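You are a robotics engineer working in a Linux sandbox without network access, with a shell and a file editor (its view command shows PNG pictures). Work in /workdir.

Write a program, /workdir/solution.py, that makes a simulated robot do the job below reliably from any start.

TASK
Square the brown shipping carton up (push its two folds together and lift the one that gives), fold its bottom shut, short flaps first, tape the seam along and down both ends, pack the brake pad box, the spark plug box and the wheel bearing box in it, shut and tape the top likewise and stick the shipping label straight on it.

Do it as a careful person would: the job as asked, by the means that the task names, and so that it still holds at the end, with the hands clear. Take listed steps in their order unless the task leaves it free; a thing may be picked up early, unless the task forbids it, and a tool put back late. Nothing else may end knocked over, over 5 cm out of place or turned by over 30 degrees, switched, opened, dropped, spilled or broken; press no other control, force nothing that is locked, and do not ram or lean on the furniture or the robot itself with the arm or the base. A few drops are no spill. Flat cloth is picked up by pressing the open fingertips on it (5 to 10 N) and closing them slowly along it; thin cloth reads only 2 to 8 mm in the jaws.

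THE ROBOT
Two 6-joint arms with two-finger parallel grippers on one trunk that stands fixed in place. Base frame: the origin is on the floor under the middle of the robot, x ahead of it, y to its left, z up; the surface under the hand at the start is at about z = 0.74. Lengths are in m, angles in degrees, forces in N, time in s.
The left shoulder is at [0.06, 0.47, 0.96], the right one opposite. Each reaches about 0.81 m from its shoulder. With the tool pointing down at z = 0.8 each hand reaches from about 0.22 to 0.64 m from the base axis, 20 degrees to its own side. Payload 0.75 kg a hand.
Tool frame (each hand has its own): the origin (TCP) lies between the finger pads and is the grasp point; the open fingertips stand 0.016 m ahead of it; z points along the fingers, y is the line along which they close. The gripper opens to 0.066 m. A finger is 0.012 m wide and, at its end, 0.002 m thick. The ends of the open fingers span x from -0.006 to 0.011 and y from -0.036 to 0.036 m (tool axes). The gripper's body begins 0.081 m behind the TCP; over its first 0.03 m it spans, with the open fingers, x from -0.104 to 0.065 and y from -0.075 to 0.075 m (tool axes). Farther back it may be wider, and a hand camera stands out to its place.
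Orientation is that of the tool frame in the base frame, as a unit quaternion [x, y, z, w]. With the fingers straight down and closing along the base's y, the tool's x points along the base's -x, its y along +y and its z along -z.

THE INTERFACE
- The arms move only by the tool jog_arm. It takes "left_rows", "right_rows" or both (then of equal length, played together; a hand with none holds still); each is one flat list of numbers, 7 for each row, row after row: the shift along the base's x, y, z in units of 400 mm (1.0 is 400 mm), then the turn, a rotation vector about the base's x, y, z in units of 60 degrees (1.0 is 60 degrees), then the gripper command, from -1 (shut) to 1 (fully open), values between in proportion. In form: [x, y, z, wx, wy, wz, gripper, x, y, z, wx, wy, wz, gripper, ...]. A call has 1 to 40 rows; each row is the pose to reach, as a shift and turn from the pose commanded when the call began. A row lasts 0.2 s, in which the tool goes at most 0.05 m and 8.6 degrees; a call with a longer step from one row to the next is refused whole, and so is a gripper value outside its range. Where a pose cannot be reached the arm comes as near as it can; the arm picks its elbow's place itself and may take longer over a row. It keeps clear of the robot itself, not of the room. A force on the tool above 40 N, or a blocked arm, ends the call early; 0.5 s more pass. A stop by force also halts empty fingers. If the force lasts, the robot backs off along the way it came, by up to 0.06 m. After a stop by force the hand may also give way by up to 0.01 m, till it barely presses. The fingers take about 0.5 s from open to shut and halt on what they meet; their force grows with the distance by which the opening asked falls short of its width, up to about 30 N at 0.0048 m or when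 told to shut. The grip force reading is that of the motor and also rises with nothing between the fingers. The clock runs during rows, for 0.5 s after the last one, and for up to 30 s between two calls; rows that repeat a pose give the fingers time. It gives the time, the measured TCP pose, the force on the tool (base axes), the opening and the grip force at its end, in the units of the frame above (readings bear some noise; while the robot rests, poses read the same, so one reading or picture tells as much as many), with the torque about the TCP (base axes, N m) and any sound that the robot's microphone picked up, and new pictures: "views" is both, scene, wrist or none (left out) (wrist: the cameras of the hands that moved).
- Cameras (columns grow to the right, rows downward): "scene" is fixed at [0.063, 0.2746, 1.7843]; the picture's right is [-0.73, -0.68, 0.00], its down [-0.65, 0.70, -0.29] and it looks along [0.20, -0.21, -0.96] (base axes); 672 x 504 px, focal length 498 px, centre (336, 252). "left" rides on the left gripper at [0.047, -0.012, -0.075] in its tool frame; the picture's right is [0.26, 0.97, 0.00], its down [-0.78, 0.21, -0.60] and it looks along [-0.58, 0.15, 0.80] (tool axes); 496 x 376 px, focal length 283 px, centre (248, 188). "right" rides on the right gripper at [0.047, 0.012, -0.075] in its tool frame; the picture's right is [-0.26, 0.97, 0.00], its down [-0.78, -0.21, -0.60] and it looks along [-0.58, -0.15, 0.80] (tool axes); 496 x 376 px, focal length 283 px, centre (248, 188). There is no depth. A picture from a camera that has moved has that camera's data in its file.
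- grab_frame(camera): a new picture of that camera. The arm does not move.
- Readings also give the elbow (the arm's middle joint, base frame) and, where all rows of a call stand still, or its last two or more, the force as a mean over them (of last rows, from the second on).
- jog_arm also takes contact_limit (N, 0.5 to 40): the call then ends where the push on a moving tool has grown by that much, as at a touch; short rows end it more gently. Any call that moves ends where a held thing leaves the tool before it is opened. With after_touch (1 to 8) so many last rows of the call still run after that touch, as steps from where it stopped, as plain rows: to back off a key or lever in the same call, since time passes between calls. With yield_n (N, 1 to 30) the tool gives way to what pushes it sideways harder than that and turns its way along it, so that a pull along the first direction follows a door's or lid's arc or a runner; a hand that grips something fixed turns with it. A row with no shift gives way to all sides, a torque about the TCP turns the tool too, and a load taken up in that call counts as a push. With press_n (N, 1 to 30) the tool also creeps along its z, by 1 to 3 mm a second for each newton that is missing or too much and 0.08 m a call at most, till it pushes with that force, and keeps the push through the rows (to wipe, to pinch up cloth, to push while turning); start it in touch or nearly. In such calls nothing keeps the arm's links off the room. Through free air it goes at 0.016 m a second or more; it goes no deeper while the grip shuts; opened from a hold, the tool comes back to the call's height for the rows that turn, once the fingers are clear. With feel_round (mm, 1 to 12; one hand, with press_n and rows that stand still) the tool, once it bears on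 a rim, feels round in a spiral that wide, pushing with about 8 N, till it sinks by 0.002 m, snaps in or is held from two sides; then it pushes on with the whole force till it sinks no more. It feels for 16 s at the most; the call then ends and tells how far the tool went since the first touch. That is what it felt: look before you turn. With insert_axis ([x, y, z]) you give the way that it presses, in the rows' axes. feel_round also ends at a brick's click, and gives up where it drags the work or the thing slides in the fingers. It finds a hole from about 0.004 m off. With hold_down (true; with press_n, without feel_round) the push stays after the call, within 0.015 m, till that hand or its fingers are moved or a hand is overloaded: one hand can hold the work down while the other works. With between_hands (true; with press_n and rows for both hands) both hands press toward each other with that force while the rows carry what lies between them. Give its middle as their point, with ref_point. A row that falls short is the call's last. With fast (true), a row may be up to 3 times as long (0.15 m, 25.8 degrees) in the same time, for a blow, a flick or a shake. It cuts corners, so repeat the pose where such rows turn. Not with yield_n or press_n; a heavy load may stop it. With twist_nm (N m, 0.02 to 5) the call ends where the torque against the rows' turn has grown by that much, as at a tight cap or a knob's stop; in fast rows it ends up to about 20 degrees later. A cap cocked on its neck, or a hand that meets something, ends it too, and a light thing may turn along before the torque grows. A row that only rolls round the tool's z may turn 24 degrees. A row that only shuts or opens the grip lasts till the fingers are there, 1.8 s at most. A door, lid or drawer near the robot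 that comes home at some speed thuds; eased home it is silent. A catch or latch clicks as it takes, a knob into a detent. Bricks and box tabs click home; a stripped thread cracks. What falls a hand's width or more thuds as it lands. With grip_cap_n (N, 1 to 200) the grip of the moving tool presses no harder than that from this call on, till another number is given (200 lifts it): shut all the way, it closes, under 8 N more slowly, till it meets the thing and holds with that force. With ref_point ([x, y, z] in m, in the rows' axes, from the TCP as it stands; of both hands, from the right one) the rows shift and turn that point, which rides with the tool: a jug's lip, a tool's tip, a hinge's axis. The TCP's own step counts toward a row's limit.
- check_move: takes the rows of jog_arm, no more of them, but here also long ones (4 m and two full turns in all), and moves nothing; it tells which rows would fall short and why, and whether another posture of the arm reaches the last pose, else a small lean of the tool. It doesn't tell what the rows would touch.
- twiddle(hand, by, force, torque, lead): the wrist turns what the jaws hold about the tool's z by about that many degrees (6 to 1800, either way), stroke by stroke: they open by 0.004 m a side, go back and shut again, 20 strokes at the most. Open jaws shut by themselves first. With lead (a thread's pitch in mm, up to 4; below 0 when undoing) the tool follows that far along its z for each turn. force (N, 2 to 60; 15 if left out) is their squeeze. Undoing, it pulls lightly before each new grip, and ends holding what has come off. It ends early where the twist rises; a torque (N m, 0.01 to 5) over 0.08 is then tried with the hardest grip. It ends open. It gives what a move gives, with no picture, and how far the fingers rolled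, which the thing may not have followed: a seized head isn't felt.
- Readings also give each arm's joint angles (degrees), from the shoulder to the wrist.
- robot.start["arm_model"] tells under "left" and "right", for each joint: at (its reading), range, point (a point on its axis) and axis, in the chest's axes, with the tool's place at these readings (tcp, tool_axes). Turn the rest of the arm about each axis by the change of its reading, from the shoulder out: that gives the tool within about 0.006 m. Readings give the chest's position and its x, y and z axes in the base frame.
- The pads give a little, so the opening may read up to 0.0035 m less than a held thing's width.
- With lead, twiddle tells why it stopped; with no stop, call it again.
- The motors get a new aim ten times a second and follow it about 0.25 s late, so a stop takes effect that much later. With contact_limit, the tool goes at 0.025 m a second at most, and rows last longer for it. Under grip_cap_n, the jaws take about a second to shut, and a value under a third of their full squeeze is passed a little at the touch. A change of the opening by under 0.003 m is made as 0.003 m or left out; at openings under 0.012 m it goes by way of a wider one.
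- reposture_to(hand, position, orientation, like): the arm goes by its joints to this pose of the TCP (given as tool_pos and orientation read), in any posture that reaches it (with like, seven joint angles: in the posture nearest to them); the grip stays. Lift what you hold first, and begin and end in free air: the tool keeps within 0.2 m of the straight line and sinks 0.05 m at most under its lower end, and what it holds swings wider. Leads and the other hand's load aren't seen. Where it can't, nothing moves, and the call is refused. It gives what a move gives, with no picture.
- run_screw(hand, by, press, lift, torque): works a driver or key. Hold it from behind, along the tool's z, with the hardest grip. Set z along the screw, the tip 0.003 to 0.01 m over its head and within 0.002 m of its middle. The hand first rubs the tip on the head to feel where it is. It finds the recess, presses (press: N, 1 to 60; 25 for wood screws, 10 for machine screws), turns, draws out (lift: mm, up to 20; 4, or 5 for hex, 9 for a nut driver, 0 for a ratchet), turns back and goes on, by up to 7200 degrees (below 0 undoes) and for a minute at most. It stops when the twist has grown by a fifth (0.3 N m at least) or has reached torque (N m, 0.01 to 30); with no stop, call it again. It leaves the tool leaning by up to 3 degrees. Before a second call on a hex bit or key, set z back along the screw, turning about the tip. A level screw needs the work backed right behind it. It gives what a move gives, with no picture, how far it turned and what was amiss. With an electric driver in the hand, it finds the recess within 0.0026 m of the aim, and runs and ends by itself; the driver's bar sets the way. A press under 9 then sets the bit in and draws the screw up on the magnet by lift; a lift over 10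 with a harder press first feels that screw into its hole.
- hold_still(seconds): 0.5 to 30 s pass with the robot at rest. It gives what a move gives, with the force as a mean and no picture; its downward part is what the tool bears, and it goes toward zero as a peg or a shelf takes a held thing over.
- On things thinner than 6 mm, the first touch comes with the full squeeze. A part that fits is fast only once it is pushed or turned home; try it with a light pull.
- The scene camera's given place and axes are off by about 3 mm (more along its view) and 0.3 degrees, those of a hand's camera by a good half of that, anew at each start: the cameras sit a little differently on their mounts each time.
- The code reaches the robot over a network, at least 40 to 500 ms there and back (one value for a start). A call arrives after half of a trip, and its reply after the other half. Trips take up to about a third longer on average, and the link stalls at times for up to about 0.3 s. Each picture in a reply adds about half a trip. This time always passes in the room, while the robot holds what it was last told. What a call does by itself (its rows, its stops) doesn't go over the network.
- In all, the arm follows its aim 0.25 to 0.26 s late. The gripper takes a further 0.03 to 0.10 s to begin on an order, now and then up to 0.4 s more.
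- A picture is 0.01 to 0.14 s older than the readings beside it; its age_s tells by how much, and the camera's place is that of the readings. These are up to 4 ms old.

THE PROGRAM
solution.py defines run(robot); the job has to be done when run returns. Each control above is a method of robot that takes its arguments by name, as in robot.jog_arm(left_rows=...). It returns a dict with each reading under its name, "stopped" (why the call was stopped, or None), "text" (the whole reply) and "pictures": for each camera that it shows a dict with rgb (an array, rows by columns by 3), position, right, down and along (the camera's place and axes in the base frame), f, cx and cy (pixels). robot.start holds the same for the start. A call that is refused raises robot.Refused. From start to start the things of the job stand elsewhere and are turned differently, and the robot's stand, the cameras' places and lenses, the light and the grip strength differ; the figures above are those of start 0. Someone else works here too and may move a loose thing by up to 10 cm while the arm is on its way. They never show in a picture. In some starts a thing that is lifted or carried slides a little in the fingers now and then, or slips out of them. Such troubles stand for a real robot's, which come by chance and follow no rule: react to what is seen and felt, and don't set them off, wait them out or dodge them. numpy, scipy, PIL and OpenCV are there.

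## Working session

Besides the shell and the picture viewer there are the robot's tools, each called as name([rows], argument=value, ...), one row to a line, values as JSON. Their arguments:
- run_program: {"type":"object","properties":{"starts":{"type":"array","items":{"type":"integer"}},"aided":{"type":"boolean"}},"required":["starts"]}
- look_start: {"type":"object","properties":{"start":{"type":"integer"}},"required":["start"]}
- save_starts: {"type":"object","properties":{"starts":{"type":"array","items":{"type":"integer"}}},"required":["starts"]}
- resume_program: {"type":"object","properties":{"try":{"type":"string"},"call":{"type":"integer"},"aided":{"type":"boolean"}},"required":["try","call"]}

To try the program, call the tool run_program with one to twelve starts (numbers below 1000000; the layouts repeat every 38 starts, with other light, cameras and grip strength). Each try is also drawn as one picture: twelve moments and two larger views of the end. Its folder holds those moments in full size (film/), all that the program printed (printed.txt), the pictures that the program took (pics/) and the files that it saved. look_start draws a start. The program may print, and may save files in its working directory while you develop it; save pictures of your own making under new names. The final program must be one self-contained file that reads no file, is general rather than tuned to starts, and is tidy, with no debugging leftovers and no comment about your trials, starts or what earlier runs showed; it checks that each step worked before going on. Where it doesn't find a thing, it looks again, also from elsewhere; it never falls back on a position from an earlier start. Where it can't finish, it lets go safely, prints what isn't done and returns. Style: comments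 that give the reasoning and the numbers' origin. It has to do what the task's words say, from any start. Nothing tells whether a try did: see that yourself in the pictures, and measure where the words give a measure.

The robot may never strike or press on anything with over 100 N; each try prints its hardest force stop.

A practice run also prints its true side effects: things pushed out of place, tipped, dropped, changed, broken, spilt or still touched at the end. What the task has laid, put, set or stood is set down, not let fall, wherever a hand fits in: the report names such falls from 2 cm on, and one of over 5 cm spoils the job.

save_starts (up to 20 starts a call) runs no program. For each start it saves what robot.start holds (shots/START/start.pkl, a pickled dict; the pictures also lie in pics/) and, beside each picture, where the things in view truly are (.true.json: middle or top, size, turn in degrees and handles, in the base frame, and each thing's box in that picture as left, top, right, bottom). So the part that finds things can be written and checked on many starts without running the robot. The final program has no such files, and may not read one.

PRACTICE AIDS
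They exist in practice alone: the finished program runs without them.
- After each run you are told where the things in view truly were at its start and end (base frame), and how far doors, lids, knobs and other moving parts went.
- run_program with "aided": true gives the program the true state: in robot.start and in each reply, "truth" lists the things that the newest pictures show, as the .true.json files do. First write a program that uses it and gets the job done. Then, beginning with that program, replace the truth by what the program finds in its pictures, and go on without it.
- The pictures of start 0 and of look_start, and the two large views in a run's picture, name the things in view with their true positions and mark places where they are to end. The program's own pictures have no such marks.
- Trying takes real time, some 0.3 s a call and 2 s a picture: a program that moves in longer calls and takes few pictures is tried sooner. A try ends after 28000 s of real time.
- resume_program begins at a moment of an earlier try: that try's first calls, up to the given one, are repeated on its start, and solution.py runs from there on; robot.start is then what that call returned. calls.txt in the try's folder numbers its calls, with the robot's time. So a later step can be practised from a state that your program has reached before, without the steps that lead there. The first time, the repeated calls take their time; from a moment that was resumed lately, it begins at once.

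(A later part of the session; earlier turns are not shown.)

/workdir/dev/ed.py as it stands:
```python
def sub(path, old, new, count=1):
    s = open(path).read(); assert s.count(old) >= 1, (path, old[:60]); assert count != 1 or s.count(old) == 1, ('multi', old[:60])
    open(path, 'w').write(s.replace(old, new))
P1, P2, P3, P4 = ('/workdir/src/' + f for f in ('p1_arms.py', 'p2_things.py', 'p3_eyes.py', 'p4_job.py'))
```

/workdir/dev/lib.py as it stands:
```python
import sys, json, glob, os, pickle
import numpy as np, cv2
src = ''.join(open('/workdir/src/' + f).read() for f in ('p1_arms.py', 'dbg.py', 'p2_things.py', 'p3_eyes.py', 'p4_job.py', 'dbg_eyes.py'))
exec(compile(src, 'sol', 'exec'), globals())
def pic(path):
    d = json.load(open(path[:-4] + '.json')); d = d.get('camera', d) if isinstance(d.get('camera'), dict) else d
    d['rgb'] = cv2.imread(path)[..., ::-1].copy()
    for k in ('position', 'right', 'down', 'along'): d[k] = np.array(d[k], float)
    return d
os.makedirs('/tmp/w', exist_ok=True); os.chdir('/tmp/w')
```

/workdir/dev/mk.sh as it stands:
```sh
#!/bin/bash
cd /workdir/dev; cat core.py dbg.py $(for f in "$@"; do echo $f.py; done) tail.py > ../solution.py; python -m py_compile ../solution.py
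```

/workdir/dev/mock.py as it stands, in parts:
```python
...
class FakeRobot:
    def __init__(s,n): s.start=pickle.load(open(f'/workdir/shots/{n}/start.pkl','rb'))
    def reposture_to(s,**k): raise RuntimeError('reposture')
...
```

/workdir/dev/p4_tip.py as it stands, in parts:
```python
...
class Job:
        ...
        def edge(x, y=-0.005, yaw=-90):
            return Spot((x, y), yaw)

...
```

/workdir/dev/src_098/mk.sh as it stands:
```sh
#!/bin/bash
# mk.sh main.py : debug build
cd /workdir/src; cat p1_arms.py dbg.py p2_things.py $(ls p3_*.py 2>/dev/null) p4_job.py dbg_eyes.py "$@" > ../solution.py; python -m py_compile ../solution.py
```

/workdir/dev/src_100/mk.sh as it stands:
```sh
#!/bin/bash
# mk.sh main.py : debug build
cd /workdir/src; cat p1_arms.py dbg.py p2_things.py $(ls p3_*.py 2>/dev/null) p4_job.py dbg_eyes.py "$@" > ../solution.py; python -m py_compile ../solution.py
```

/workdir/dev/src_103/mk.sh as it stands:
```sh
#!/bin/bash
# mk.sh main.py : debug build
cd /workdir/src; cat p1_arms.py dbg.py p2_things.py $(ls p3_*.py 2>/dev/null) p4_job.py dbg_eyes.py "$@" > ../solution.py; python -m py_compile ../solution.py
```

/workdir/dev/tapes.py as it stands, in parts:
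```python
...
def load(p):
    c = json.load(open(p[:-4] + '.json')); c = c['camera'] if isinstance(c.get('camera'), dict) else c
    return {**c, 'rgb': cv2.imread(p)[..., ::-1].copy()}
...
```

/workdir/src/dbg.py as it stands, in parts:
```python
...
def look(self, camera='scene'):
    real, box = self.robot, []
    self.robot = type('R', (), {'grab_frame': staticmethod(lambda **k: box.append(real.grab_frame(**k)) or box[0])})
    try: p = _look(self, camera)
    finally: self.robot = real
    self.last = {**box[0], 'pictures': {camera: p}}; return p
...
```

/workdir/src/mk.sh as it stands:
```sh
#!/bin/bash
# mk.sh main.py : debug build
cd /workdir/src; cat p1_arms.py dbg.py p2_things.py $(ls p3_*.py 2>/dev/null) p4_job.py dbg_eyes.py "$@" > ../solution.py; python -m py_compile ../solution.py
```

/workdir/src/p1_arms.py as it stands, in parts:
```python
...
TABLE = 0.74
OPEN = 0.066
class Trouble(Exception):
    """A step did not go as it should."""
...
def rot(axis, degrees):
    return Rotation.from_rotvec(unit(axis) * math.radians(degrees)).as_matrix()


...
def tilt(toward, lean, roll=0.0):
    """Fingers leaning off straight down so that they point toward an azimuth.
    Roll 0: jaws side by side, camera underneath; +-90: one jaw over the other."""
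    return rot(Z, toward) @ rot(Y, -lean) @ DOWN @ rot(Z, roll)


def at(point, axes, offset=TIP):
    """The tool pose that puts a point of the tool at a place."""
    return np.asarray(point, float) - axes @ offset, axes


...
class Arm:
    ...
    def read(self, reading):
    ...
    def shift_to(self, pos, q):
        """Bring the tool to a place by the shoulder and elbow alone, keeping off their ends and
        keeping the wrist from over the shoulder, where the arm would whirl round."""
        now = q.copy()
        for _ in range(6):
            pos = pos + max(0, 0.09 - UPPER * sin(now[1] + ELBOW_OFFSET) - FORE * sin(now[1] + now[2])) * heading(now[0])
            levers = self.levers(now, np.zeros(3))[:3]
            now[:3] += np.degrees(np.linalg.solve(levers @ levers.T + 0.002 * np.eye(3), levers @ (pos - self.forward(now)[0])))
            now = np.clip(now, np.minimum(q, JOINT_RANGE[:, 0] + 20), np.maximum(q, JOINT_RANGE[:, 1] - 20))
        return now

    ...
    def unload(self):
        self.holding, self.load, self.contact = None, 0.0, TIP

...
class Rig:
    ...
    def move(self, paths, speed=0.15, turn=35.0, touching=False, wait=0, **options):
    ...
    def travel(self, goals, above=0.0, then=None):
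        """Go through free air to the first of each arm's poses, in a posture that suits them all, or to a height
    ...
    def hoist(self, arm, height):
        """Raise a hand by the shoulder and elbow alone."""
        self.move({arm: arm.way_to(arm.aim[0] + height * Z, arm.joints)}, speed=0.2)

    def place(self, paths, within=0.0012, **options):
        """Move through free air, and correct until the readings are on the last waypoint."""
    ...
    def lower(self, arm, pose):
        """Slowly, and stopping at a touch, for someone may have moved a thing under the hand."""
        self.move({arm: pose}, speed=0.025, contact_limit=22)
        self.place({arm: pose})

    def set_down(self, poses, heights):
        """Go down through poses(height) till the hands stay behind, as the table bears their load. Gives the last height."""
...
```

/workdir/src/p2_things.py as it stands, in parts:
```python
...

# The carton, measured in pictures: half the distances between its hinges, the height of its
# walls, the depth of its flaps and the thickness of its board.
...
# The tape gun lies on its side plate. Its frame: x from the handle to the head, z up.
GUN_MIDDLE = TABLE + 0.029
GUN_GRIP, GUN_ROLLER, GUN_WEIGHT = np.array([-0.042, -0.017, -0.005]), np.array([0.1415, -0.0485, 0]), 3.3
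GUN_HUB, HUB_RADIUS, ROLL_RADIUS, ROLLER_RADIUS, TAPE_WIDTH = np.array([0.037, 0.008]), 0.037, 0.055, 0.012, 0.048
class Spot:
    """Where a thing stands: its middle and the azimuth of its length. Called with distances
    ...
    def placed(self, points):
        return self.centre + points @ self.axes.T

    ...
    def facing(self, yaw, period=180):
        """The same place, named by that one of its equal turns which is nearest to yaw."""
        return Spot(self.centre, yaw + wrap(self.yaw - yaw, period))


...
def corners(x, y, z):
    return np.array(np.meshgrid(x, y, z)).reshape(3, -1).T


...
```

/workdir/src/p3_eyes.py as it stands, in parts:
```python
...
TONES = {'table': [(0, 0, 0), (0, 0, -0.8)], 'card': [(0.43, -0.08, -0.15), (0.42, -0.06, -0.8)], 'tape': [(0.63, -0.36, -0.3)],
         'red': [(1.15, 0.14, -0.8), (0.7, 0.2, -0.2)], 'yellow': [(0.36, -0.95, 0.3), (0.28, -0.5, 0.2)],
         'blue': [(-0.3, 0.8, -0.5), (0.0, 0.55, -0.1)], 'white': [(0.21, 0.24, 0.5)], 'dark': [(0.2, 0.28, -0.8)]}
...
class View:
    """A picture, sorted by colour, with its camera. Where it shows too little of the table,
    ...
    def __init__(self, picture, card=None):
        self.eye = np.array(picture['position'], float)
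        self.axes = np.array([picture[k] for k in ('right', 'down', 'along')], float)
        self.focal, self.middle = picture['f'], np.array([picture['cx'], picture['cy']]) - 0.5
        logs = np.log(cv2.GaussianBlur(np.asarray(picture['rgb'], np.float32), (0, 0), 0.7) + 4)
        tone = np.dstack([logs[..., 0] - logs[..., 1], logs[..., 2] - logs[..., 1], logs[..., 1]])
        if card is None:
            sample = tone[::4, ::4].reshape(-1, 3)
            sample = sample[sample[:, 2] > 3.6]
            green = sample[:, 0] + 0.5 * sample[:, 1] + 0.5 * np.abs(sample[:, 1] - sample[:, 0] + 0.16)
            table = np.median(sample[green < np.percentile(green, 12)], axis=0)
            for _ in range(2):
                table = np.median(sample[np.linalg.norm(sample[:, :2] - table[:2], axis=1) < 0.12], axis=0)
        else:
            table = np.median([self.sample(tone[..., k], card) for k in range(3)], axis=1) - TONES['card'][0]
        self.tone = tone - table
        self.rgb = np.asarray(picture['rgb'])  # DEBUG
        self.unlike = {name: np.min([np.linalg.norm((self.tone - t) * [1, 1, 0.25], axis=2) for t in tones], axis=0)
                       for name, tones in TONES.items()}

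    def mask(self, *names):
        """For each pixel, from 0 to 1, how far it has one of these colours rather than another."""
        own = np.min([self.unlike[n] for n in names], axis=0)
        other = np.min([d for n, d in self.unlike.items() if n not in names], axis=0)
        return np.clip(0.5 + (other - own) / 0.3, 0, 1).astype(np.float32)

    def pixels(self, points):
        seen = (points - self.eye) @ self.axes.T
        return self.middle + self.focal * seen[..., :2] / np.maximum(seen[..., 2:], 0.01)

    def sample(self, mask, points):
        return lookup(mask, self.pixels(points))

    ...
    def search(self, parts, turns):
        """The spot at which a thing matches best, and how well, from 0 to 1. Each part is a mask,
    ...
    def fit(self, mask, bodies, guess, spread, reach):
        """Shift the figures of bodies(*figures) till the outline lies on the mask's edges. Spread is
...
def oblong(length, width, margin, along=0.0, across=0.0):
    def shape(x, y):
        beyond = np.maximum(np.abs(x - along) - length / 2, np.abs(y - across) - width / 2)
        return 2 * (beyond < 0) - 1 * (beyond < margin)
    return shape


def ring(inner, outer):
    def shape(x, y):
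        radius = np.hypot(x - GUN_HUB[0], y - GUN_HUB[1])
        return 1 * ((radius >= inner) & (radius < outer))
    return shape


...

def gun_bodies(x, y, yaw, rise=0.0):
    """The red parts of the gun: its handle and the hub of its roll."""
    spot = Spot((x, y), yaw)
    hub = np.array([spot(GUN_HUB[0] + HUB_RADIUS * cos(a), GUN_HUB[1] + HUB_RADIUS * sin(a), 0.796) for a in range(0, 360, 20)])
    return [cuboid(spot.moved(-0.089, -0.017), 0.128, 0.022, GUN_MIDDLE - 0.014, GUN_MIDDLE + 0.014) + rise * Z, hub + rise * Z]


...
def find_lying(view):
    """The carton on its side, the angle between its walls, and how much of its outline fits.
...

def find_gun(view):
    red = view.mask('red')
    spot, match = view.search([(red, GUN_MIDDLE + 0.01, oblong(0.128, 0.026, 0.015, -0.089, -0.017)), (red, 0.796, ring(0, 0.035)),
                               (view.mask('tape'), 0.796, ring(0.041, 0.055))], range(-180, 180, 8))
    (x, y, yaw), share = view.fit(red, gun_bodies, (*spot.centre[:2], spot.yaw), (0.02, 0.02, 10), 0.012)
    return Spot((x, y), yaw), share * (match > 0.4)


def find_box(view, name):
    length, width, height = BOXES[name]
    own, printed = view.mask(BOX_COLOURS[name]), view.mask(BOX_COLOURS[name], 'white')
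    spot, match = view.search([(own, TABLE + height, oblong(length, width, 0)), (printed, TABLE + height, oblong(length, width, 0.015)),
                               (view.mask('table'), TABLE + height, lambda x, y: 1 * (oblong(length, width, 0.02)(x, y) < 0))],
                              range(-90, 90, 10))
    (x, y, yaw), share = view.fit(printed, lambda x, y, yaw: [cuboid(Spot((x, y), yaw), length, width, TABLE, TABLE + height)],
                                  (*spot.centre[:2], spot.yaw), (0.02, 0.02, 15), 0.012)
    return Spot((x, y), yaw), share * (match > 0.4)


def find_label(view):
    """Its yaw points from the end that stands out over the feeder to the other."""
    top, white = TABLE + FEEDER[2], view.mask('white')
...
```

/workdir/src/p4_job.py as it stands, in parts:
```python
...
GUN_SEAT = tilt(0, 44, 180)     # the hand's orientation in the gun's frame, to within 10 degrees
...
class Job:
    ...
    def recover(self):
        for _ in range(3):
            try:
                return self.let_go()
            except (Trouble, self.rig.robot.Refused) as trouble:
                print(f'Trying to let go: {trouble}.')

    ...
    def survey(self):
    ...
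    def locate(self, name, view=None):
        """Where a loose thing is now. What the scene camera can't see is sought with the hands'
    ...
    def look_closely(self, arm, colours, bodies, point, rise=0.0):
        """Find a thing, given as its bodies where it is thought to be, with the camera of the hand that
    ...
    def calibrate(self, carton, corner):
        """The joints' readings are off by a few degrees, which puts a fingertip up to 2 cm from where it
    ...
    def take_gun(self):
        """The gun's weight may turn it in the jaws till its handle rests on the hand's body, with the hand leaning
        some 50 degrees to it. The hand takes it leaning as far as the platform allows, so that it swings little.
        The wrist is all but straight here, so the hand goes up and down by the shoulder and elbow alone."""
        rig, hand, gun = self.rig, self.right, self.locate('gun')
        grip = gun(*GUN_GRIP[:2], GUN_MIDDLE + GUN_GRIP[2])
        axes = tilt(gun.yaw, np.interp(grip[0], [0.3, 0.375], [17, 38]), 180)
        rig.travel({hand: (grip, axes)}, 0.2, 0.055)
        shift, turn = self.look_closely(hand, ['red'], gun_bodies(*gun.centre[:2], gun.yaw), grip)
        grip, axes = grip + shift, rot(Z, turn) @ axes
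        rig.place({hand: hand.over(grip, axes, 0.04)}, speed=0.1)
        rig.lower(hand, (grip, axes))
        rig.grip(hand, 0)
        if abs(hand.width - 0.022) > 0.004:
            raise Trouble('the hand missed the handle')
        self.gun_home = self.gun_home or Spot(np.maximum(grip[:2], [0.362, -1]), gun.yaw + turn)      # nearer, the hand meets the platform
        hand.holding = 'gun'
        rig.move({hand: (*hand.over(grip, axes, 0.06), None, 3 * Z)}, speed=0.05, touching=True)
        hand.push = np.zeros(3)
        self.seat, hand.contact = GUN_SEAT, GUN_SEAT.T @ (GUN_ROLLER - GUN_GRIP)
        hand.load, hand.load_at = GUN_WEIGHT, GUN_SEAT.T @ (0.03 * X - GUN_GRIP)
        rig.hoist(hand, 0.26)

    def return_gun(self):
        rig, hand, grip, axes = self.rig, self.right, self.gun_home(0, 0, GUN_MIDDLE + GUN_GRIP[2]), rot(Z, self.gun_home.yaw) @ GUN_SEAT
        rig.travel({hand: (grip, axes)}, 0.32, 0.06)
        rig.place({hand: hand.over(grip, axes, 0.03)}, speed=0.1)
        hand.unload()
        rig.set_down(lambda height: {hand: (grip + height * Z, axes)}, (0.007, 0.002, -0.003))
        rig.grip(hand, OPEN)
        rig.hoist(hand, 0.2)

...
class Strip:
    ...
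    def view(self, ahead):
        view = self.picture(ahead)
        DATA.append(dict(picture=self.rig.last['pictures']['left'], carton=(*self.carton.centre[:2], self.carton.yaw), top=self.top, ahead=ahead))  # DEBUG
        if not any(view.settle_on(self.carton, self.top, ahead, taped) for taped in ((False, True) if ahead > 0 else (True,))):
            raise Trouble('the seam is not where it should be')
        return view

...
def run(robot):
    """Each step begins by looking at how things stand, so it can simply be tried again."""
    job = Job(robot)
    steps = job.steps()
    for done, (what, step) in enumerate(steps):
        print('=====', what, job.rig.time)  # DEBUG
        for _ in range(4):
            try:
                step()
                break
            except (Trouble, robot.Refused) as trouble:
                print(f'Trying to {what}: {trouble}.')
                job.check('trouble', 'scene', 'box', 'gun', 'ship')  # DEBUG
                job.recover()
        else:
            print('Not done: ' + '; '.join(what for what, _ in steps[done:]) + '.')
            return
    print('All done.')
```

```bash
cd /workdir; grep -n "Trying\|SEE gun\|red t" runs/106_start20/printed.txt | tail -32 | cut -c1-150 | sed 's/\(.\{20\}\).*\((.red t.*\)/\1 \2/' | head -12; grep -o "^  t [0-9.]* \|('red t[^)]*)" runs/106_start20/printed.txt | tail -14 | tr '\n' ' '; echo; cat runs/107_start1036/printed.txt | cut -c1-140; ls runs/106_start20/pics | sort -n | tail -50 | tr '\n' ' '; ls runs/107_start1036/pics | sort -n | tail -24 | tr '\n' ' '
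```

```text
289:Trying to tape the top: the gun is not to be seen.
291:  t 1447.4 ang None [0.324, -0.089, 0.792] yaw 160.0 tilt 90 {'back top': 53} [('spark', [0.363, 0.033, 0.759], -21.0, 0), ('wheel', [0.363, 0.03,
293:SEE gun (0.4059,-0.3409,130.8) 0.00 err -121 148 1 
294:SEE gun (0.5306,-0.4809,-64.0) 0.00 err 5 8 -14 
295:SEE gun (0.5344,-0.4808,-64.0) 0.00 err 5 5 -14 
296:SEE gun (0.4225,-0.3411,132.5) 0.00  
297:SEE gun (0.4275,-0.3407,130.9) 0.00 err -104 142 1 
298:SEE gun (0.3700,0.5000,12.0) 0.00  
299:SEE gun (0.5900,-0.0500,12.0) 0.00  
300:SEE gun (0.3800,0.5550,28.0) 0.00  
301:SEE gun (0.5500,0.5800,-44.0) 0.00  
302:Trying to tape the top: the gun is not to be seen.
  t 1271.9    t 1278.4    t 1310.7    t 1314.5    t 1318.6    t 1338.5    t 1375.2    t 1379.4    t 1399.7    t 1447.4  ('red t', [0.525, -0.492, 0.767], -49.0, 175)   t 1493.6    t 1541.0    t 1585.9  
Trying to tape the bottom: stopped in row 7 (right hand): the held thing left the tool; the commanded pose is now the measured one.
Trying to tape the top: the roller has left the seam.
Trying to tape the top: the roller has left the seam.
Trying to tape the top: stopped in row 7 (right hand): the held thing left the tool; the commanded pose is now the measured one.
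Trying to tape the top: it is not where it was seen.
Not done: tape the top; stick the label on.
673_left.json 673_left.png 675_left.json 675_left.png 676_scene.json 676_scene.png 679_scene.json 679_scene.png 680_scene.json 680_scene.png 682_right.json 682_right.png 684_right.json 684_right.png 686_right.json 686_right.png 688_right.json 688_right.png 691_left.json 691_left.png 693_left.json 693_left.png 695_left.json 695_left.png 697_left.json 697_left.png 698_scene.json 698_scene.png 701_scene.json 701_scene.png 702_scene.json 702_scene.png 704_right.json 704_right.png 706_right.json 706_right.png 708_right.json 708_right.png 710_right.json 710_right.png 713_left.json 713_left.png 715_left.json 715_left.png 717_left.json 717_left.png 719_left.json 719_left.png 720_scene.json 720_scene.png 587_scene.json 587_scene.png 588_scene.json 588_scene.png 592_right.json 592_right.png 605_scene.json 605_scene.png 611_left.json 611_left.png 615_left.json 615_left.png 657_scene.json 657_scene.png 658_scene.json 658_scene.png 662_right.json 662_right.png 677_scene.json 677_scene.png 678_scene.json 678_scene.png 681_right.json 681_right.png 
```

```bash
cd /workdir; python - <<'E'
exec(open('/workdir/dev/lib.py').read())
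def crop(p,pt,h=70):
    d=pic(p); v=View(d); x,y=np.int32(v.pixels(np.array(pt))); im=cv2.copyMakeBorder(d['rgb'][...,::-1],200,200,200,200,0)[y+200-h:y+200+h,x+200-h:x+200+h]
    return cv2.resize(im,(376,376),interpolation=cv2.INTER_CUBIC)
a='/workdir/runs/106_start20/pics/'; b='/workdir/runs/107_start1036/pics/'
r1=np.hstack([crop(a+'702_scene.png',[0.52,-0.48,0.77]),cv2.imread(a+'704_right.png'),cv2.imread(a+'706_right.png')])
r2=np.hstack([crop(b+'678_scene.png',[0.45,-0.33,0.77]),cv2.imread(b+'681_right.png'),cv2.imread(b+'662_right.png')])
cv2.imwrite('/tmp/m.png',np.vstack([r1,r2]))
E
```

```text
(no output)
```

View /tmp/m.png

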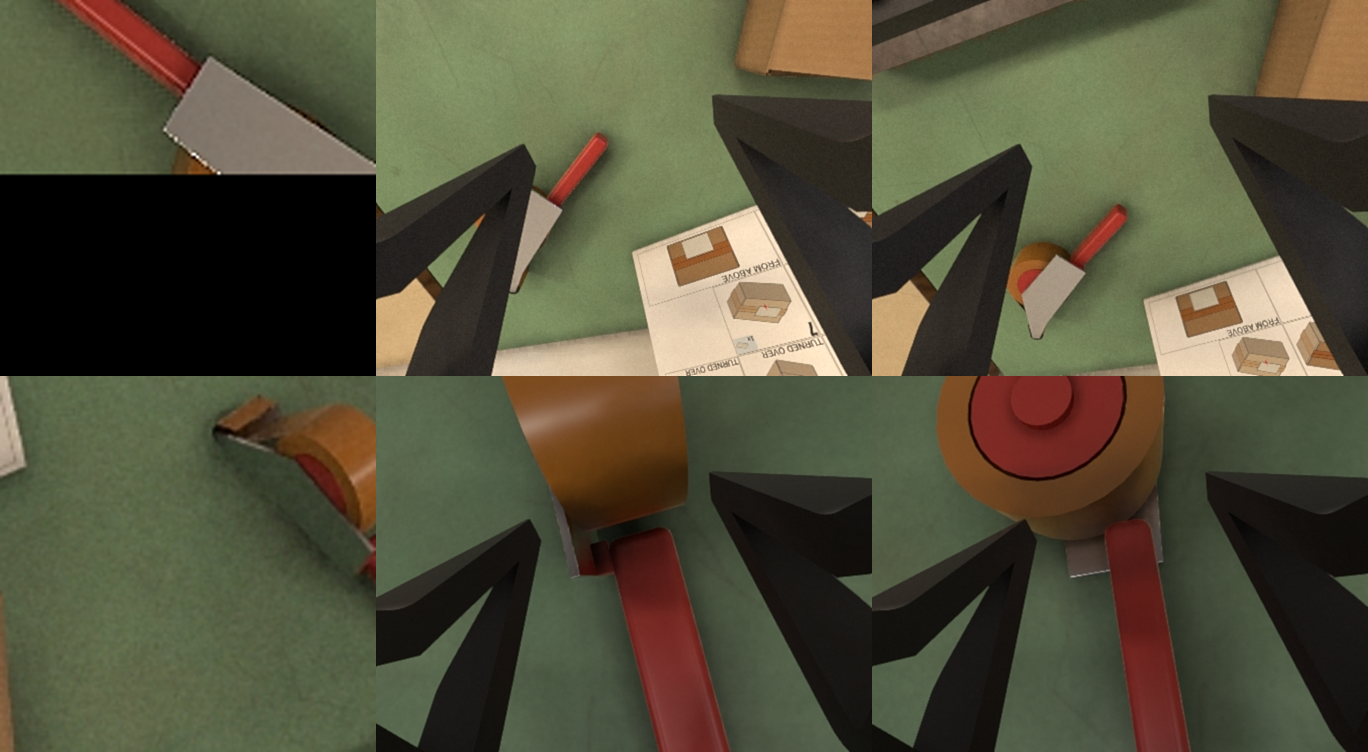

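```bash
cd /workdir; cat > /tmp/e.py <<'E'
exec(open('/workdir/dev/ed.py').read())
sub(P3, '''def gun_bodies(x, y, yaw, rise=0.0):''', '''def gun_bodies(x, y, yaw):''')
sub(P3, "GUN_MIDDLE + 0.014) + rise * Z, hub + rise * Z]", "GUN_MIDDLE + 0.014), hub]")
sub(P3, '''def find_gun(view):
    red = view.mask('red')
    spot, match = view.search([(red, GUN_MIDDLE + 0.01, oblong(0.128, 0.026, 0.015, -0.089, -0.017)), (red, 0.796, ring(0, 0.035)),
                               (view.mask('tape'), 0.796, ring(0.041, 0.055))], range(-180, 180, 8))
    (x, y, yaw), share = view.fit(red, gun_bodies, (*spot.centre[:2], spot.yaw), (0.02, 0.02, 10), 0.012)
    return Spot((x, y), yaw), share * (match > 0.4)
''', '''def find_gun(view):
    """If it does not lie on its side plate, it is known by its handle, with something at one end."""
    red = view.mask('red')
    handle = red, GUN_MIDDLE + 0.01, oblong(0.128, 0.026, 0.015, -0.089, -0.017)
    spot, match = view.search([handle, (red, 0.796, ring(0, 0.035)), (view.mask('tape'), 0.796, ring(0.041, 0.055))], range(-180, 180, 8))
    (x, y, yaw), share = view.fit(red, gun_bodies, (*spot.centre[:2], spot.yaw), (0.02, 0.02, 10), 0.012)
    print('gun match %.2f %.2f' % (match, share))  # DEBUG
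    if match > 0.4 and share > 0.5:
        return Spot((x, y), yaw), share
    fallen, match = view.search([handle, handle, (1 - view.mask('table', 'card'), 0.796, oblong(0.09, 0.03, 0, 0.025, -0.017))], range(-180, 180, 8))
    (x, y, yaw), share = view.fit(red, lambda *figures: gun_bodies(*figures)[:1], (*fallen.centre[:2], fallen.yaw), (0.02, 0.02, 10), 0.012)
    print('handle match %.2f %.2f' % (match, share))  # DEBUG
    return (Spot((x, y), yaw), share) if match > 0.7 else (spot, 0.0)


def top_colour(view, gun):
    """That of the gun's head: red if the hub is up, of tape if it stands on its edge, grey if the side plate is up."""
    hub = gun.placed(corners(*(middle + np.linspace(-0.015, 0.015, 7) for middle in (0.025, -0.005)), [0.796]))
    print('top', {name: round(view.sample(view.mask(name), hub).mean(), 2) for name in TONES})  # DEBUG
    return max(('red', 'tape', 'white', 'dark'), key=lambda name: view.sample(view.mask(name), hub).mean())
''')
E
python /tmp/e.py; cat > /tmp/g.py <<'E'
exec(open('/workdir/dev/lib.py').read())
a='/workdir/runs/106_start20/pics/'; b='/workdir/runs/107_start1036/pics/'
for p in [a+'702_scene.png',a+'680_scene.png',a+'704_right.png',a+'706_right.png',a+'708_right.png',a+'710_right.png',a+'713_left.png',a+'715_left.png',a+'717_left.png',a+'719_left.png',b+'678_scene.png',b+'658_scene.png']:
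    v=View(pic(p)); s,sh=find_gun(v); print('   ',p[-15:],s,round(sh,2), top_colour(v,s) if sh>0.5 else '')
    if '678' in p: print(top_colour(View(pic(b+'681_right.png')),s))
    if '658' in p: print(top_colour(View(pic(b+'662_right.png')),s))
E
python /tmp/g.py | sed 's/np.float32//g'; cat > /tmp/g2.py <<'E'
exec(open('/workdir/dev/lib.py').read())
import io, contextlib
for n in range(38):
    d=pickle.load(open(f'/workdir/shots/{n}/start.pkl','rb'))['pictures']['scene']; f=io.StringIO()
    with contextlib.redirect_stdout(f): s,sh=find_gun(View(d))
    if 'handle' in f.getvalue(): print(n,f.getvalue().replace('\n',' '),s,round(sh,2))
E
python /tmp/g2.py
```

```text
gun match 0.28 0.54
handle match 0.87 0.85
top {'table': (0.22), 'card': (0.04), 'tape': (0.0), 'red': (0.0), 'yellow': (0.0), 'blue': (0.0), 'white': (0.72), 'dark': (0.03)}
    s/702_scene.png (0.5729,-0.4290,-53.8) 0.85 white
gun match 0.28 0.59
handle match 0.73 0.85
top {'table': (0.22), 'card': (0.05), 'tape': (0.0), 'red': (0.0), 'yellow': (0.0), 'blue': (0.0), 'white': (0.6), 'dark': (0.03)}
    s/680_scene.png (0.5599,-0.4463,-51.5) 0.85 white
gun match 0.27 0.53
handle match 0.87 0.83
top {'table': (0.17), 'card': (0.06), 'tape': (0.0), 'red': (0.0), 'yellow': (0.0), 'blue': (0.0), 'white': (0.73), 'dark': (0.06)}
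    s/704_right.png (0.5596,-0.4030,-51.2) 0.83 white
gun match 0.30 0.20
handle match 0.92 0.83
top {'table': (0.27), 'card': (0.0), 'tape': (0.0), 'red': (0.0), 'yellow': (0.0), 'blue': (0.0), 'white': (0.71), 'dark': (0.03)}
    s/706_right.png (0.5526,-0.3966,-50.8) 0.83 white
gun match 0.32 0.21
handle match 0.73 0.61
top {'table': (0.17), 'card': (0.0), 'tape': (0.0), 'red': (0.0), 'yellow': (0.0), 'blue': (0.0), 'white': (0.78), 'dark': (0.07)}
    s/708_right.png (0.5549,-0.3944,-53.7) 0.61 white
gun match 0.35 0.25
handle match 0.81 0.86
top {'table': (0.26), 'card': (0.0), 'tape': (0.0), 'red': (0.0), 'yellow': (0.0), 'blue': (0.0), 'white': (0.73), 'dark': (0.03)}
    s/710_right.png (0.5607,-0.3963,-52.4) 0.86 white
gun match 0.00 0.00
handle match 0.33 0.00
    cs/713_left.png (0.5800,-0.0900,12.0) 0.0 
gun match 0.00 0.00
handle match 0.33 0.00
    cs/715_left.png (0.4750,0.5450,-36.0) 0.0 
gun match 0.03 0.00
handle match 0.33 0.00
    cs/717_left.png (0.4750,0.5650,-44.0) 0.0 
gun match 0.06 0.00
handle match 0.33 0.00
    cs/719_left.png (0.5350,0.5950,-124.0) 0.0 
gun match 0.44 0.64
top {'table': (0.25), 'card': (0.07), 'tape': (0.31), 'red': (0.33), 'yellow': (0.03), 'blue': (0.0), 'white': (0.0), 'dark': (0.02)}
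    s/678_scene.png (0.4220,-0.4649,8.9) 0.64 red
top {'table': (0.0), 'card': (0.1), 'tape': (0.61), 'red': (0.0), 'yellow': (0.0), 'blue': (0.0), 'white': (0.0), 'dark': (0.0)}
tape
gun match 0.85 1.00
top {'table': (0.0), 'card': (0.0), 'tape': (0.03), 'red': (0.97), 'yellow': (0.0), 'blue': (0.0), 'white': (0.0), 'dark': (0.0)}
    s/658_scene.png (0.4144,-0.3926,10.5) 1.0 red
top {'table': (0.0), 'card': (0.03), 'tape': (0.54), 'red': (0.43), 'yellow': (0.01), 'blue': (0.0), 'white': (0.0), 'dark': (0.0)}
tape
0 gun match 0.22 0.18 handle match 0.66 0.57  (0.3000,0.3950,-52.0) 0.0
1 gun match 0.37 0.44 handle match 0.63 0.39  (0.3850,-0.3700,12.0) 0.0
4 gun match 0.20 0.15 handle match 0.59 0.46  (0.2800,-0.4400,-36.0) 0.0
5 gun match 0.31 0.46 handle match 0.80 0.75  (0.4120,-0.4367,19.0) 0.75
7 gun match 0.36 0.42 handle match 0.60 0.43  (0.4750,-0.3750,12.0) 0.0
10 gun match 0.42 0.35 handle match 0.56 0.31  (0.3800,-0.3800,12.0) 0.0
13 gun match 0.41 0.45 handle match 0.57 0.38  (0.4750,-0.3200,-4.0) 0.0
14 gun match 0.23 0.18 handle match 0.68 0.62  (0.2700,0.3050,-36.0) 0.0
17 gun match 0.54 0.44 handle match 0.57 0.43  (0.4650,-0.2900,4.0) 0.0
18 gun match 0.37 0.61 handle match 0.76 0.71  (0.3845,-0.3399,9.1) 0.71
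20 gun match 0.47 0.33 handle match 0.55 0.22  (0.4950,-0.4050,-140.0) 0.0
24 gun match 0.28 0.47 handle match 0.83 0.81  (0.4000,-0.4451,16.8) 0.81
30 gun match 0.45 0.25 handle match 0.59 0.38  (0.4900,-0.3550,36.0) 0.0
32 gun match 0.27 0.47 handle match 0.65 0.55  (0.4000,-0.3600,-4.0) 0.0
```

```bash
cd /workdir; cat > /tmp/e.py <<'E'
exec(open('/workdir/dev/ed.py').read())
s=open(P3).read(); i=s.index('def top_colour'); j=s.index('def find_box')
s=s[:i]+'''def upper_side(view, gun):
    """Which side of the gun is up: its red hub, as it should be, the edge of its roll, or its grey side plate."""
    head = gun.placed(corners(np.linspace(0.015, 0.055, 9), np.linspace(-0.02, 0.02, 9), [0.796]))
    print('top', {name: round(float(view.sample(view.mask(name), head).mean()), 2) for name in TONES})  # DEBUG
    sides = {'hub': ['red'], 'edge': ['tape', 'yellow'], 'plate': ['white', 'dark']}
    return next((side for side, colours in sides.items() if view.sample(view.mask(*colours), head).mean() > 0.25), None)


'''+s[j:]
open(P3,'w').write(s)
sub(P3, "if match > 0.7 else (spot, 0.0)", "if match > 0.78 else (spot, 0.0)       # the brake pad box matches by up to 0.7")
sub(P4, '''        rig.travel({hand: (grip, axes)}, 0.2, 0.055)
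''', '''        rig.travel({hand: (grip, axes)}, 0.2, 0.055)
        side = upper_side(View(rig.look('right')), gun)
        if side in ('edge', 'plate') and self.gun_home:
            (self.tip_gun if side == 'edge' else self.turn_gun_over)(gun)
            raise Trouble('the gun had to be turned the right way up first')
''')
sub(P4, '''    def return_gun(self):
''', '''    def tip_gun(self, gun):
        """A gun that has slipped out of the hand may land on its edge. A push on the roll lays it on its side plate."""
        def beside(across, height):
            return (*at(gun(GUN_HUB[0], across, TABLE + height), tilt(gun.facing(90).yaw - 90, 0)), 0.0)

        self.rig.hoist(self.right, 0.12)
        self.rig.travel({self.right: beside(-0.085, 0.1)}, 0.1, 0)
        self.rig.move({self.right: [beside(0.025, 0.1), beside(0.025, 0.2)]}, speed=0.04)

    def turn_gun_over(self, gun):
        """If it has landed on its hub, it is lifted by the end of its handle, so that it swings down,
        and laid out again the other way, in its own place."""
        rig, hand = self.rig, self.right
        grip = gun(GUN_END, GUN_GRIP[1], GUN_MIDDLE)
        rig.travel({hand: (grip, tilt(gun.yaw, 0, 180))}, 0.1, 0.06)
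        shift, turn = self.look_closely(hand, ['red'], gun_bodies(*gun.centre[:2], gun.yaw)[:1], grip)
        grip, axes = grip + shift, tilt(gun.yaw + turn, 0, 180)
        rig.place({hand: (grip + 0.04 * Z, axes)}, speed=0.1)
        rig.lower(hand, (grip, axes))
        rig.grip(hand, 0, 18)
        self.check('gripped', 'scene', 'gun')  # DEBUG
        rig.move({hand: (gun(0, GUN_GRIP[1], TABLE + 0.35), None)}, speed=0.08)
        self.check('hanging', 'scene', 'gun')  # DEBUG

        def over(along, height, lean):
            return self.gun_home(GUN_END - GUN_GRIP[0] + along, 0, GUN_MIDDLE + height), tilt(self.gun_home.yaw, lean)

        # Leaning the hand swings it past the plumb line. Its head then stays put while the hand comes down round it.
        way = [over(0.16, 0.32, 0), over(0.16, 0.32, 40), over(0.16, 0.28, 40), over(0.08, 0.245, 40), over(0, 0.18, 20), over(0, 0.02, 0)]
        rig.travel({hand: way})
        self.check('turned', 'scene', 'gun')  # DEBUG
        for w in way[:-1]: rig.move({hand: w}, speed=0.06, touching=True); self.check('way', 'scene', 'gun')  # DEBUG
        way = way[-1:]  # DEBUG
        rig.move({hand: way}, speed=0.06, touching=True)
        rig.set_down(lambda height: {hand: over(0, height, 0)}, (0.01, 0.003, -0.003))
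        self.check('laid', 'scene', 'gun')  # DEBUG
        rig.grip(hand, OPEN)

    def return_gun(self):
''')
sub(P2, "GUN_MIDDLE = TABLE + 0.029\n", "GUN_MIDDLE, GUN_END = TABLE + 0.029, -0.13      # the height of its handle, and a grip 23 mm from that one's end\n")
sub(P4, "        for _ in range(4):\n            try:\n                step()", "        for _ in range(6):\n            try:\n                step()")
E
python /tmp/e.py; cat > dev/gun_fall.py <<'E'
@guarded
def run(robot):
    job = Job(robot); rig, hand = job.rig, job.right
    job.survey(); job.calibrate(*job.find_lying())
    def take():
        for _ in range(4):
            try:
                job.take_gun(); print('TAKEN'); return True
            except (Trouble, robot.Refused) as t:
                print('Trying', t); job.check('trouble', 'scene', 'gun'); job.recover(); job.check('parked', 'scene', 'gun')
    take(); job.recover()
    print('===== flip'); job.turn_gun_over(job.locate('gun')); job.recover(); job.check('flipped', 'scene', 'gun')
    print('===== back')
    if not take(): return
    print('===== edge')
    h = job.gun_home; grip, axes = h(0.02, -0.02, TABLE + 0.095), rot(h.u, 75) @ rot(Z, h.yaw) @ GUN_SEAT
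    rig.travel({hand: (grip, axes)}, 0.2, 0.04); rig.move({hand: (grip - 0.02 * Z, axes)}, speed=0.04, touching=True)
    hand.unload(); rig.grip(hand, OPEN); rig.move({hand: (hand.aim[0] - 0.06 * axes[:, 2] + 0.01 * Z, None)}, speed=0.05); job.recover(); job.check('edge', 'scene', 'gun')
    if take(): job.recover()
    job.check('end', 'scene', 'gun')
E
src/mk.sh /workdir/dev/gun_fall.py
```

```text
(no output)
```

run_program(starts=[8,12,29], aided=true)

```text
start 8: the program ran to its end; ended at 451 s after 184 calls; force stops 0; side effects: none; picture: runs/109_start8/film.png
truly, at the start (base frame, m): brown shipping carton middle [0.458, 0.105, 0.742], turned -90.0 degrees; brake pad box middle [0.38, 0.299, 0.755], turned 151.0 degrees; brown shipping carton inside top [0.413, 0.105, 0.828], turned -90.0 degrees; spark plug box middle [0.537, 0.257, 0.752], turned 174.0 degrees; wheel bearing box middle [0.323, -0.29, 0.752], turned -84.0 degrees; shipping label middle [0.543, 0.355, 0.815], turned -90.0 degrees; brown shipping carton back bottom flap middle [0.364, -0.065, 0.752], turned to 0.0 degrees (shut 90.0, open 0.0); brown shipping carton front bottom flap middle [0.364, 0.105, 0.742], turned to 0.0 degrees (shut 90.0, open 0.0); brown shipping carton back wall middle [0.458, -0.065, 0.752], turned to 178.0 degrees (shut 90.0, open 0.0); brown shipping carton left bottom flap middle [0.368, 0.14, 0.749], turned to 0.0 degrees (shut 90.0, open 0.0); label feeder middle [0.569, 0.355, 0.777], turned -90.0 degrees; brown shipping carton left wall middle [0.458, 0.14, 0.749], turned to 2.0 degrees (shut 90.0, open 0.0); brown shipping carton back top flap middle [0.552, -0.065, 0.752], turned to 0.0 degrees (shut 90.0, open 0.0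); brown shipping carton front top flap middle [0.552, 0.105, 0.742], turned to 0.0 degrees (shut 90.0, open 0.0); brown shipping carton left top flap middle [0.548, 0.14, 0.749], turned to 0.0 degrees (shut 90.0, open 0.0); red tape gun middle [0.482, -0.331, 0.769], turned 10.0 degrees
truly, at the end (base frame, m): brown shipping carton middle [0.458, 0.105, 0.742], turned -90.0 degrees; brake pad box middle [0.38, 0.299, 0.755], turned 151.0 degrees; brown shipping carton inside top [0.413, 0.105, 0.828], turned -90.0 degrees; spark plug box middle [0.537, 0.257, 0.752], turned 174.0 degrees; wheel bearing box middle [0.321, -0.28, 0.752], turned -70.0 degrees; shipping label middle [0.543, 0.355, 0.815], turned -90.0 degrees
truly, parts that move: brown shipping carton back bottom flap turns from 90 (shut) to 0 (open) degrees: 0 at the start, 0 to 0 on the way, 0 at the end; brown shipping carton front bottom flap turns from 90 (shut) to 0 (open) degrees: 0 at the start, 0 to 0 on the way, 0 at the end; brown shipping carton back wall turns from 90 (shut) to 0 (open) degrees: 178 at the start, 178 to 178 on the way, 178 at the end; brown shipping carton left bottom flap turns from 90 (shut) to 0 (open) degrees: 0 at the start, 0 to 0 on the way, 0 at the end; brown shipping carton left wall turns from 90 (shut) to 0 (open) degrees: 2 at the start, 2 to 2 on the way, 2 at the end; brown shipping carton back top flap turns from 90 (shut) to 0 (open) degrees: 0 at the start, 0 to 0 on the way, 0 at the end; brown shipping carton front top flap turns from 90 (shut) to 0 (open) degrees: 0 at the start, 0 to 0 on the way, 0 at the end; brown shipping carton left top flap turns from 90 (shut) to 0 (open) degrees: 0 at the start, 0 to 0 on the way, 0 at the end

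start 12: the program ran to its end; ended at 595 s after 270 calls; force stops 0; side effects: none; picture: runs/109_start12/film.png
truly, at the start (base frame, m): brown shipping carton middle [0.458, 0.155, 0.742], turned -90.0 degrees; brake pad box middle [0.421, 0.425, 0.755], turned 24.0 degrees; brown shipping carton inside top [0.413, 0.155, 0.828], turned -90.0 degrees; spark plug box middle [0.36, 0.321, 0.752], turned 157.0 degrees; wheel bearing box middle [0.323, -0.24, 0.752], turned -84.0 degrees; shipping label middle [0.543, 0.405, 0.815], turned -90.0 degrees; brown shipping carton back bottom flap middle [0.364, -0.015, 0.752], turned to 0.0 degrees (shut 90.0, open 0.0); label feeder middle [0.569, 0.405, 0.777], turned -90.0 degrees; brown shipping carton left bottom flap middle [0.368, 0.19, 0.749], turned to 0.0 degrees (shut 90.0, open 0.0); brown shipping carton back wall middle [0.458, -0.015, 0.752], turned to 178.0 degrees (shut 90.0, open 0.0); brown shipping carton left wall middle [0.458, 0.19, 0.749], turned to 2.0 degrees (shut 90.0, open 0.0); brown shipping carton front bottom flap middle [0.364, 0.155, 0.742], turned to 0.0 degrees (shut 90.0, open 0.0); brown shipping carton left top flap middle [0.548, 0.19, 0.749], turned to 0.0 degrees (shut 90.0, open 0.0); brown shipping carton front top flap middle [0.552, 0.155, 0.742], turned to 0.0 degrees (shut 90.0, open 0.0); brown shipping carton back top flap middle [0.552, -0.015, 0.752], turned to 0.0 degrees (shut 90.0, open 0.0); red tape gun middle [0.482, -0.281, 0.769], turned 10.0 degrees
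truly, at the end (base frame, m): brown shipping carton middle [0.458, 0.155, 0.742], turned -90.0 degrees; brake pad box middle [0.421, 0.425, 0.755], turned 24.0 degrees; brown shipping carton inside top [0.413, 0.155, 0.828], turned -90.0 degrees; spark plug box middle [0.36, 0.321, 0.752], turned 157.0 degrees; wheel bearing box middle [0.323, -0.236, 0.752], turned -80.0 degrees; shipping label middle [0.543, 0.405, 0.815], turned -90.0 degrees; red tape gun middle [0.37, -0.691, 0.767], turned -180.0 degrees
truly, parts that move: brown shipping carton back bottom flap turns from 90 (shut) to 0 (open) degrees: 0 at the start, 0 to 0 on the way, 0 at the end; brown shipping carton left bottom flap turns from 90 (shut) to 0 (open) degrees: 0 at the start, 0 to 0 on the way, 0 at the end; brown shipping carton back wall turns from 90 (shut) to 0 (open) degrees: 178 at the start, 178 to 178 on the way, 178 at the end; brown shipping carton left wall turns from 90 (shut) to 0 (open) degrees: 2 at the start, 2 to 2 on the way, 2 at the end; brown shipping carton front bottom flap turns from 90 (shut) to 0 (open) degrees: 0 at the start, 0 to 0 on the way, 0 at the end; brown shipping carton left top flap turns from 90 (shut) to 0 (open) degrees: 0 at the start, 0 to 0 on the way, 0 at the end; brown shipping carton front top flap turns from 90 (shut) to 0 (open) degrees: 0 at the start, 0 to 0 on the way, 0 at the end; brown shipping carton back top flap turns from 90 (shut) to 0 (open) degrees: 0 at the start, 0 to 0 on the way, 0 at the end

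start 29: the program ran to its end; ended at 689 s after 342 calls; force stops 0; side effects: sp gun on the floor; picture: runs/109_start29/film.png
truly, at the start (base frame, m): brown shipping carton middle [0.467, 0.087, 0.742], turned -94.0 degrees; brake pad box middle [0.437, 0.303, 0.755], turned 132.0 degrees; brown shipping carton inside top [0.423, 0.09, 0.828], turned -94.0 degrees; spark plug box middle [0.394, 0.446, 0.752], turned -49.0 degrees; wheel bearing box middle [0.307, -0.273, 0.752], turned -85.0 degrees; shipping label middle [0.592, 0.348, 0.815], turned -84.0 degrees; brown shipping carton back bottom flap middle [0.36, -0.075, 0.752], turned to 0.0 degrees (shut 90.0, open 0.0); brown shipping carton back wall middle [0.454, -0.083, 0.752], turned to 178.0 degrees (shut 90.0, open 0.0); brown shipping carton front bottom flap middle [0.373, 0.094, 0.742], turned to 0.0 degrees (shut 90.0, open 0.0); brown shipping carton left bottom flap middle [0.38, 0.129, 0.749], turned to 0.0 degrees (shut 90.0, open 0.0); brown shipping carton back top flap middle [0.547, -0.09, 0.752], turned to 0.0 degrees (shut 90.0, open 0.0); brown shipping carton left wall middle [0.47, 0.122, 0.749], turned to 2.0 degrees (shut 90.0, open 0.0); brown shipping carton front top flap middle [0.561, 0.079, 0.742], turned to 0.0 degrees (shut 90.0, open 0.0); brown shipping carton left top flap middle [0.559, 0.115, 0.749], turned to 0.0 degrees (shut 90.0, open 0.0); label feeder middle [0.618, 0.351, 0.777], turned -84.0 degrees; red tape gun middle [0.518, -0.322, 0.769], turned 9.0 degrees
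truly, at the end (base frame, m): brake pad box middle [0.437, 0.303, 0.755], turned 132.0 degrees; brown shipping carton inside top [0.423, 0.09, 0.828], turned -94.0 degrees; spark plug box middle [0.394, 0.446, 0.752], turned -49.0 degrees; wheel bearing box middle [0.307, -0.273, 0.752], turned -85.0 degrees; shipping label middle [0.592, 0.348, 0.815], turned -84.0 degrees
truly, parts that move: brown shipping carton back bottom flap turns from 90 (shut) to 0 (open) degrees: 0 at the start, 0 to 0 on the way, 0 at the end; brown shipping carton back wall turns from 90 (shut) to 0 (open) degrees: 178 at the start, 178 to 178 on the way, 178 at the end; brown shipping carton front bottom flap turns from 90 (shut) to 0 (open) degrees: 0 at the start, 0 to 0 on the way, 0 at the end; brown shipping carton left bottom flap turns from 90 (shut) to 0 (open) degrees: 0 at the start, 0 to 0 on the way, 0 at the end; brown shipping carton back top flap turns from 90 (shut) to 0 (open) degrees: 0 at the start, 0 to 0 on the way, 0 at the end; brown shipping carton left wall turns from 90 (shut) to 0 (open) degrees: 2 at the start, 2 to 2 on the way, 2 at the end; brown shipping carton front top flap turns from 90 (shut) to 0 (open) degrees: 0 at the start, 0 to 0 on the way, 0 at the end; brown shipping carton left top flap turns from 90 (shut) to 0 (open) degrees: 0 at the start, 0 to 0 on the way, 0 at the end
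```

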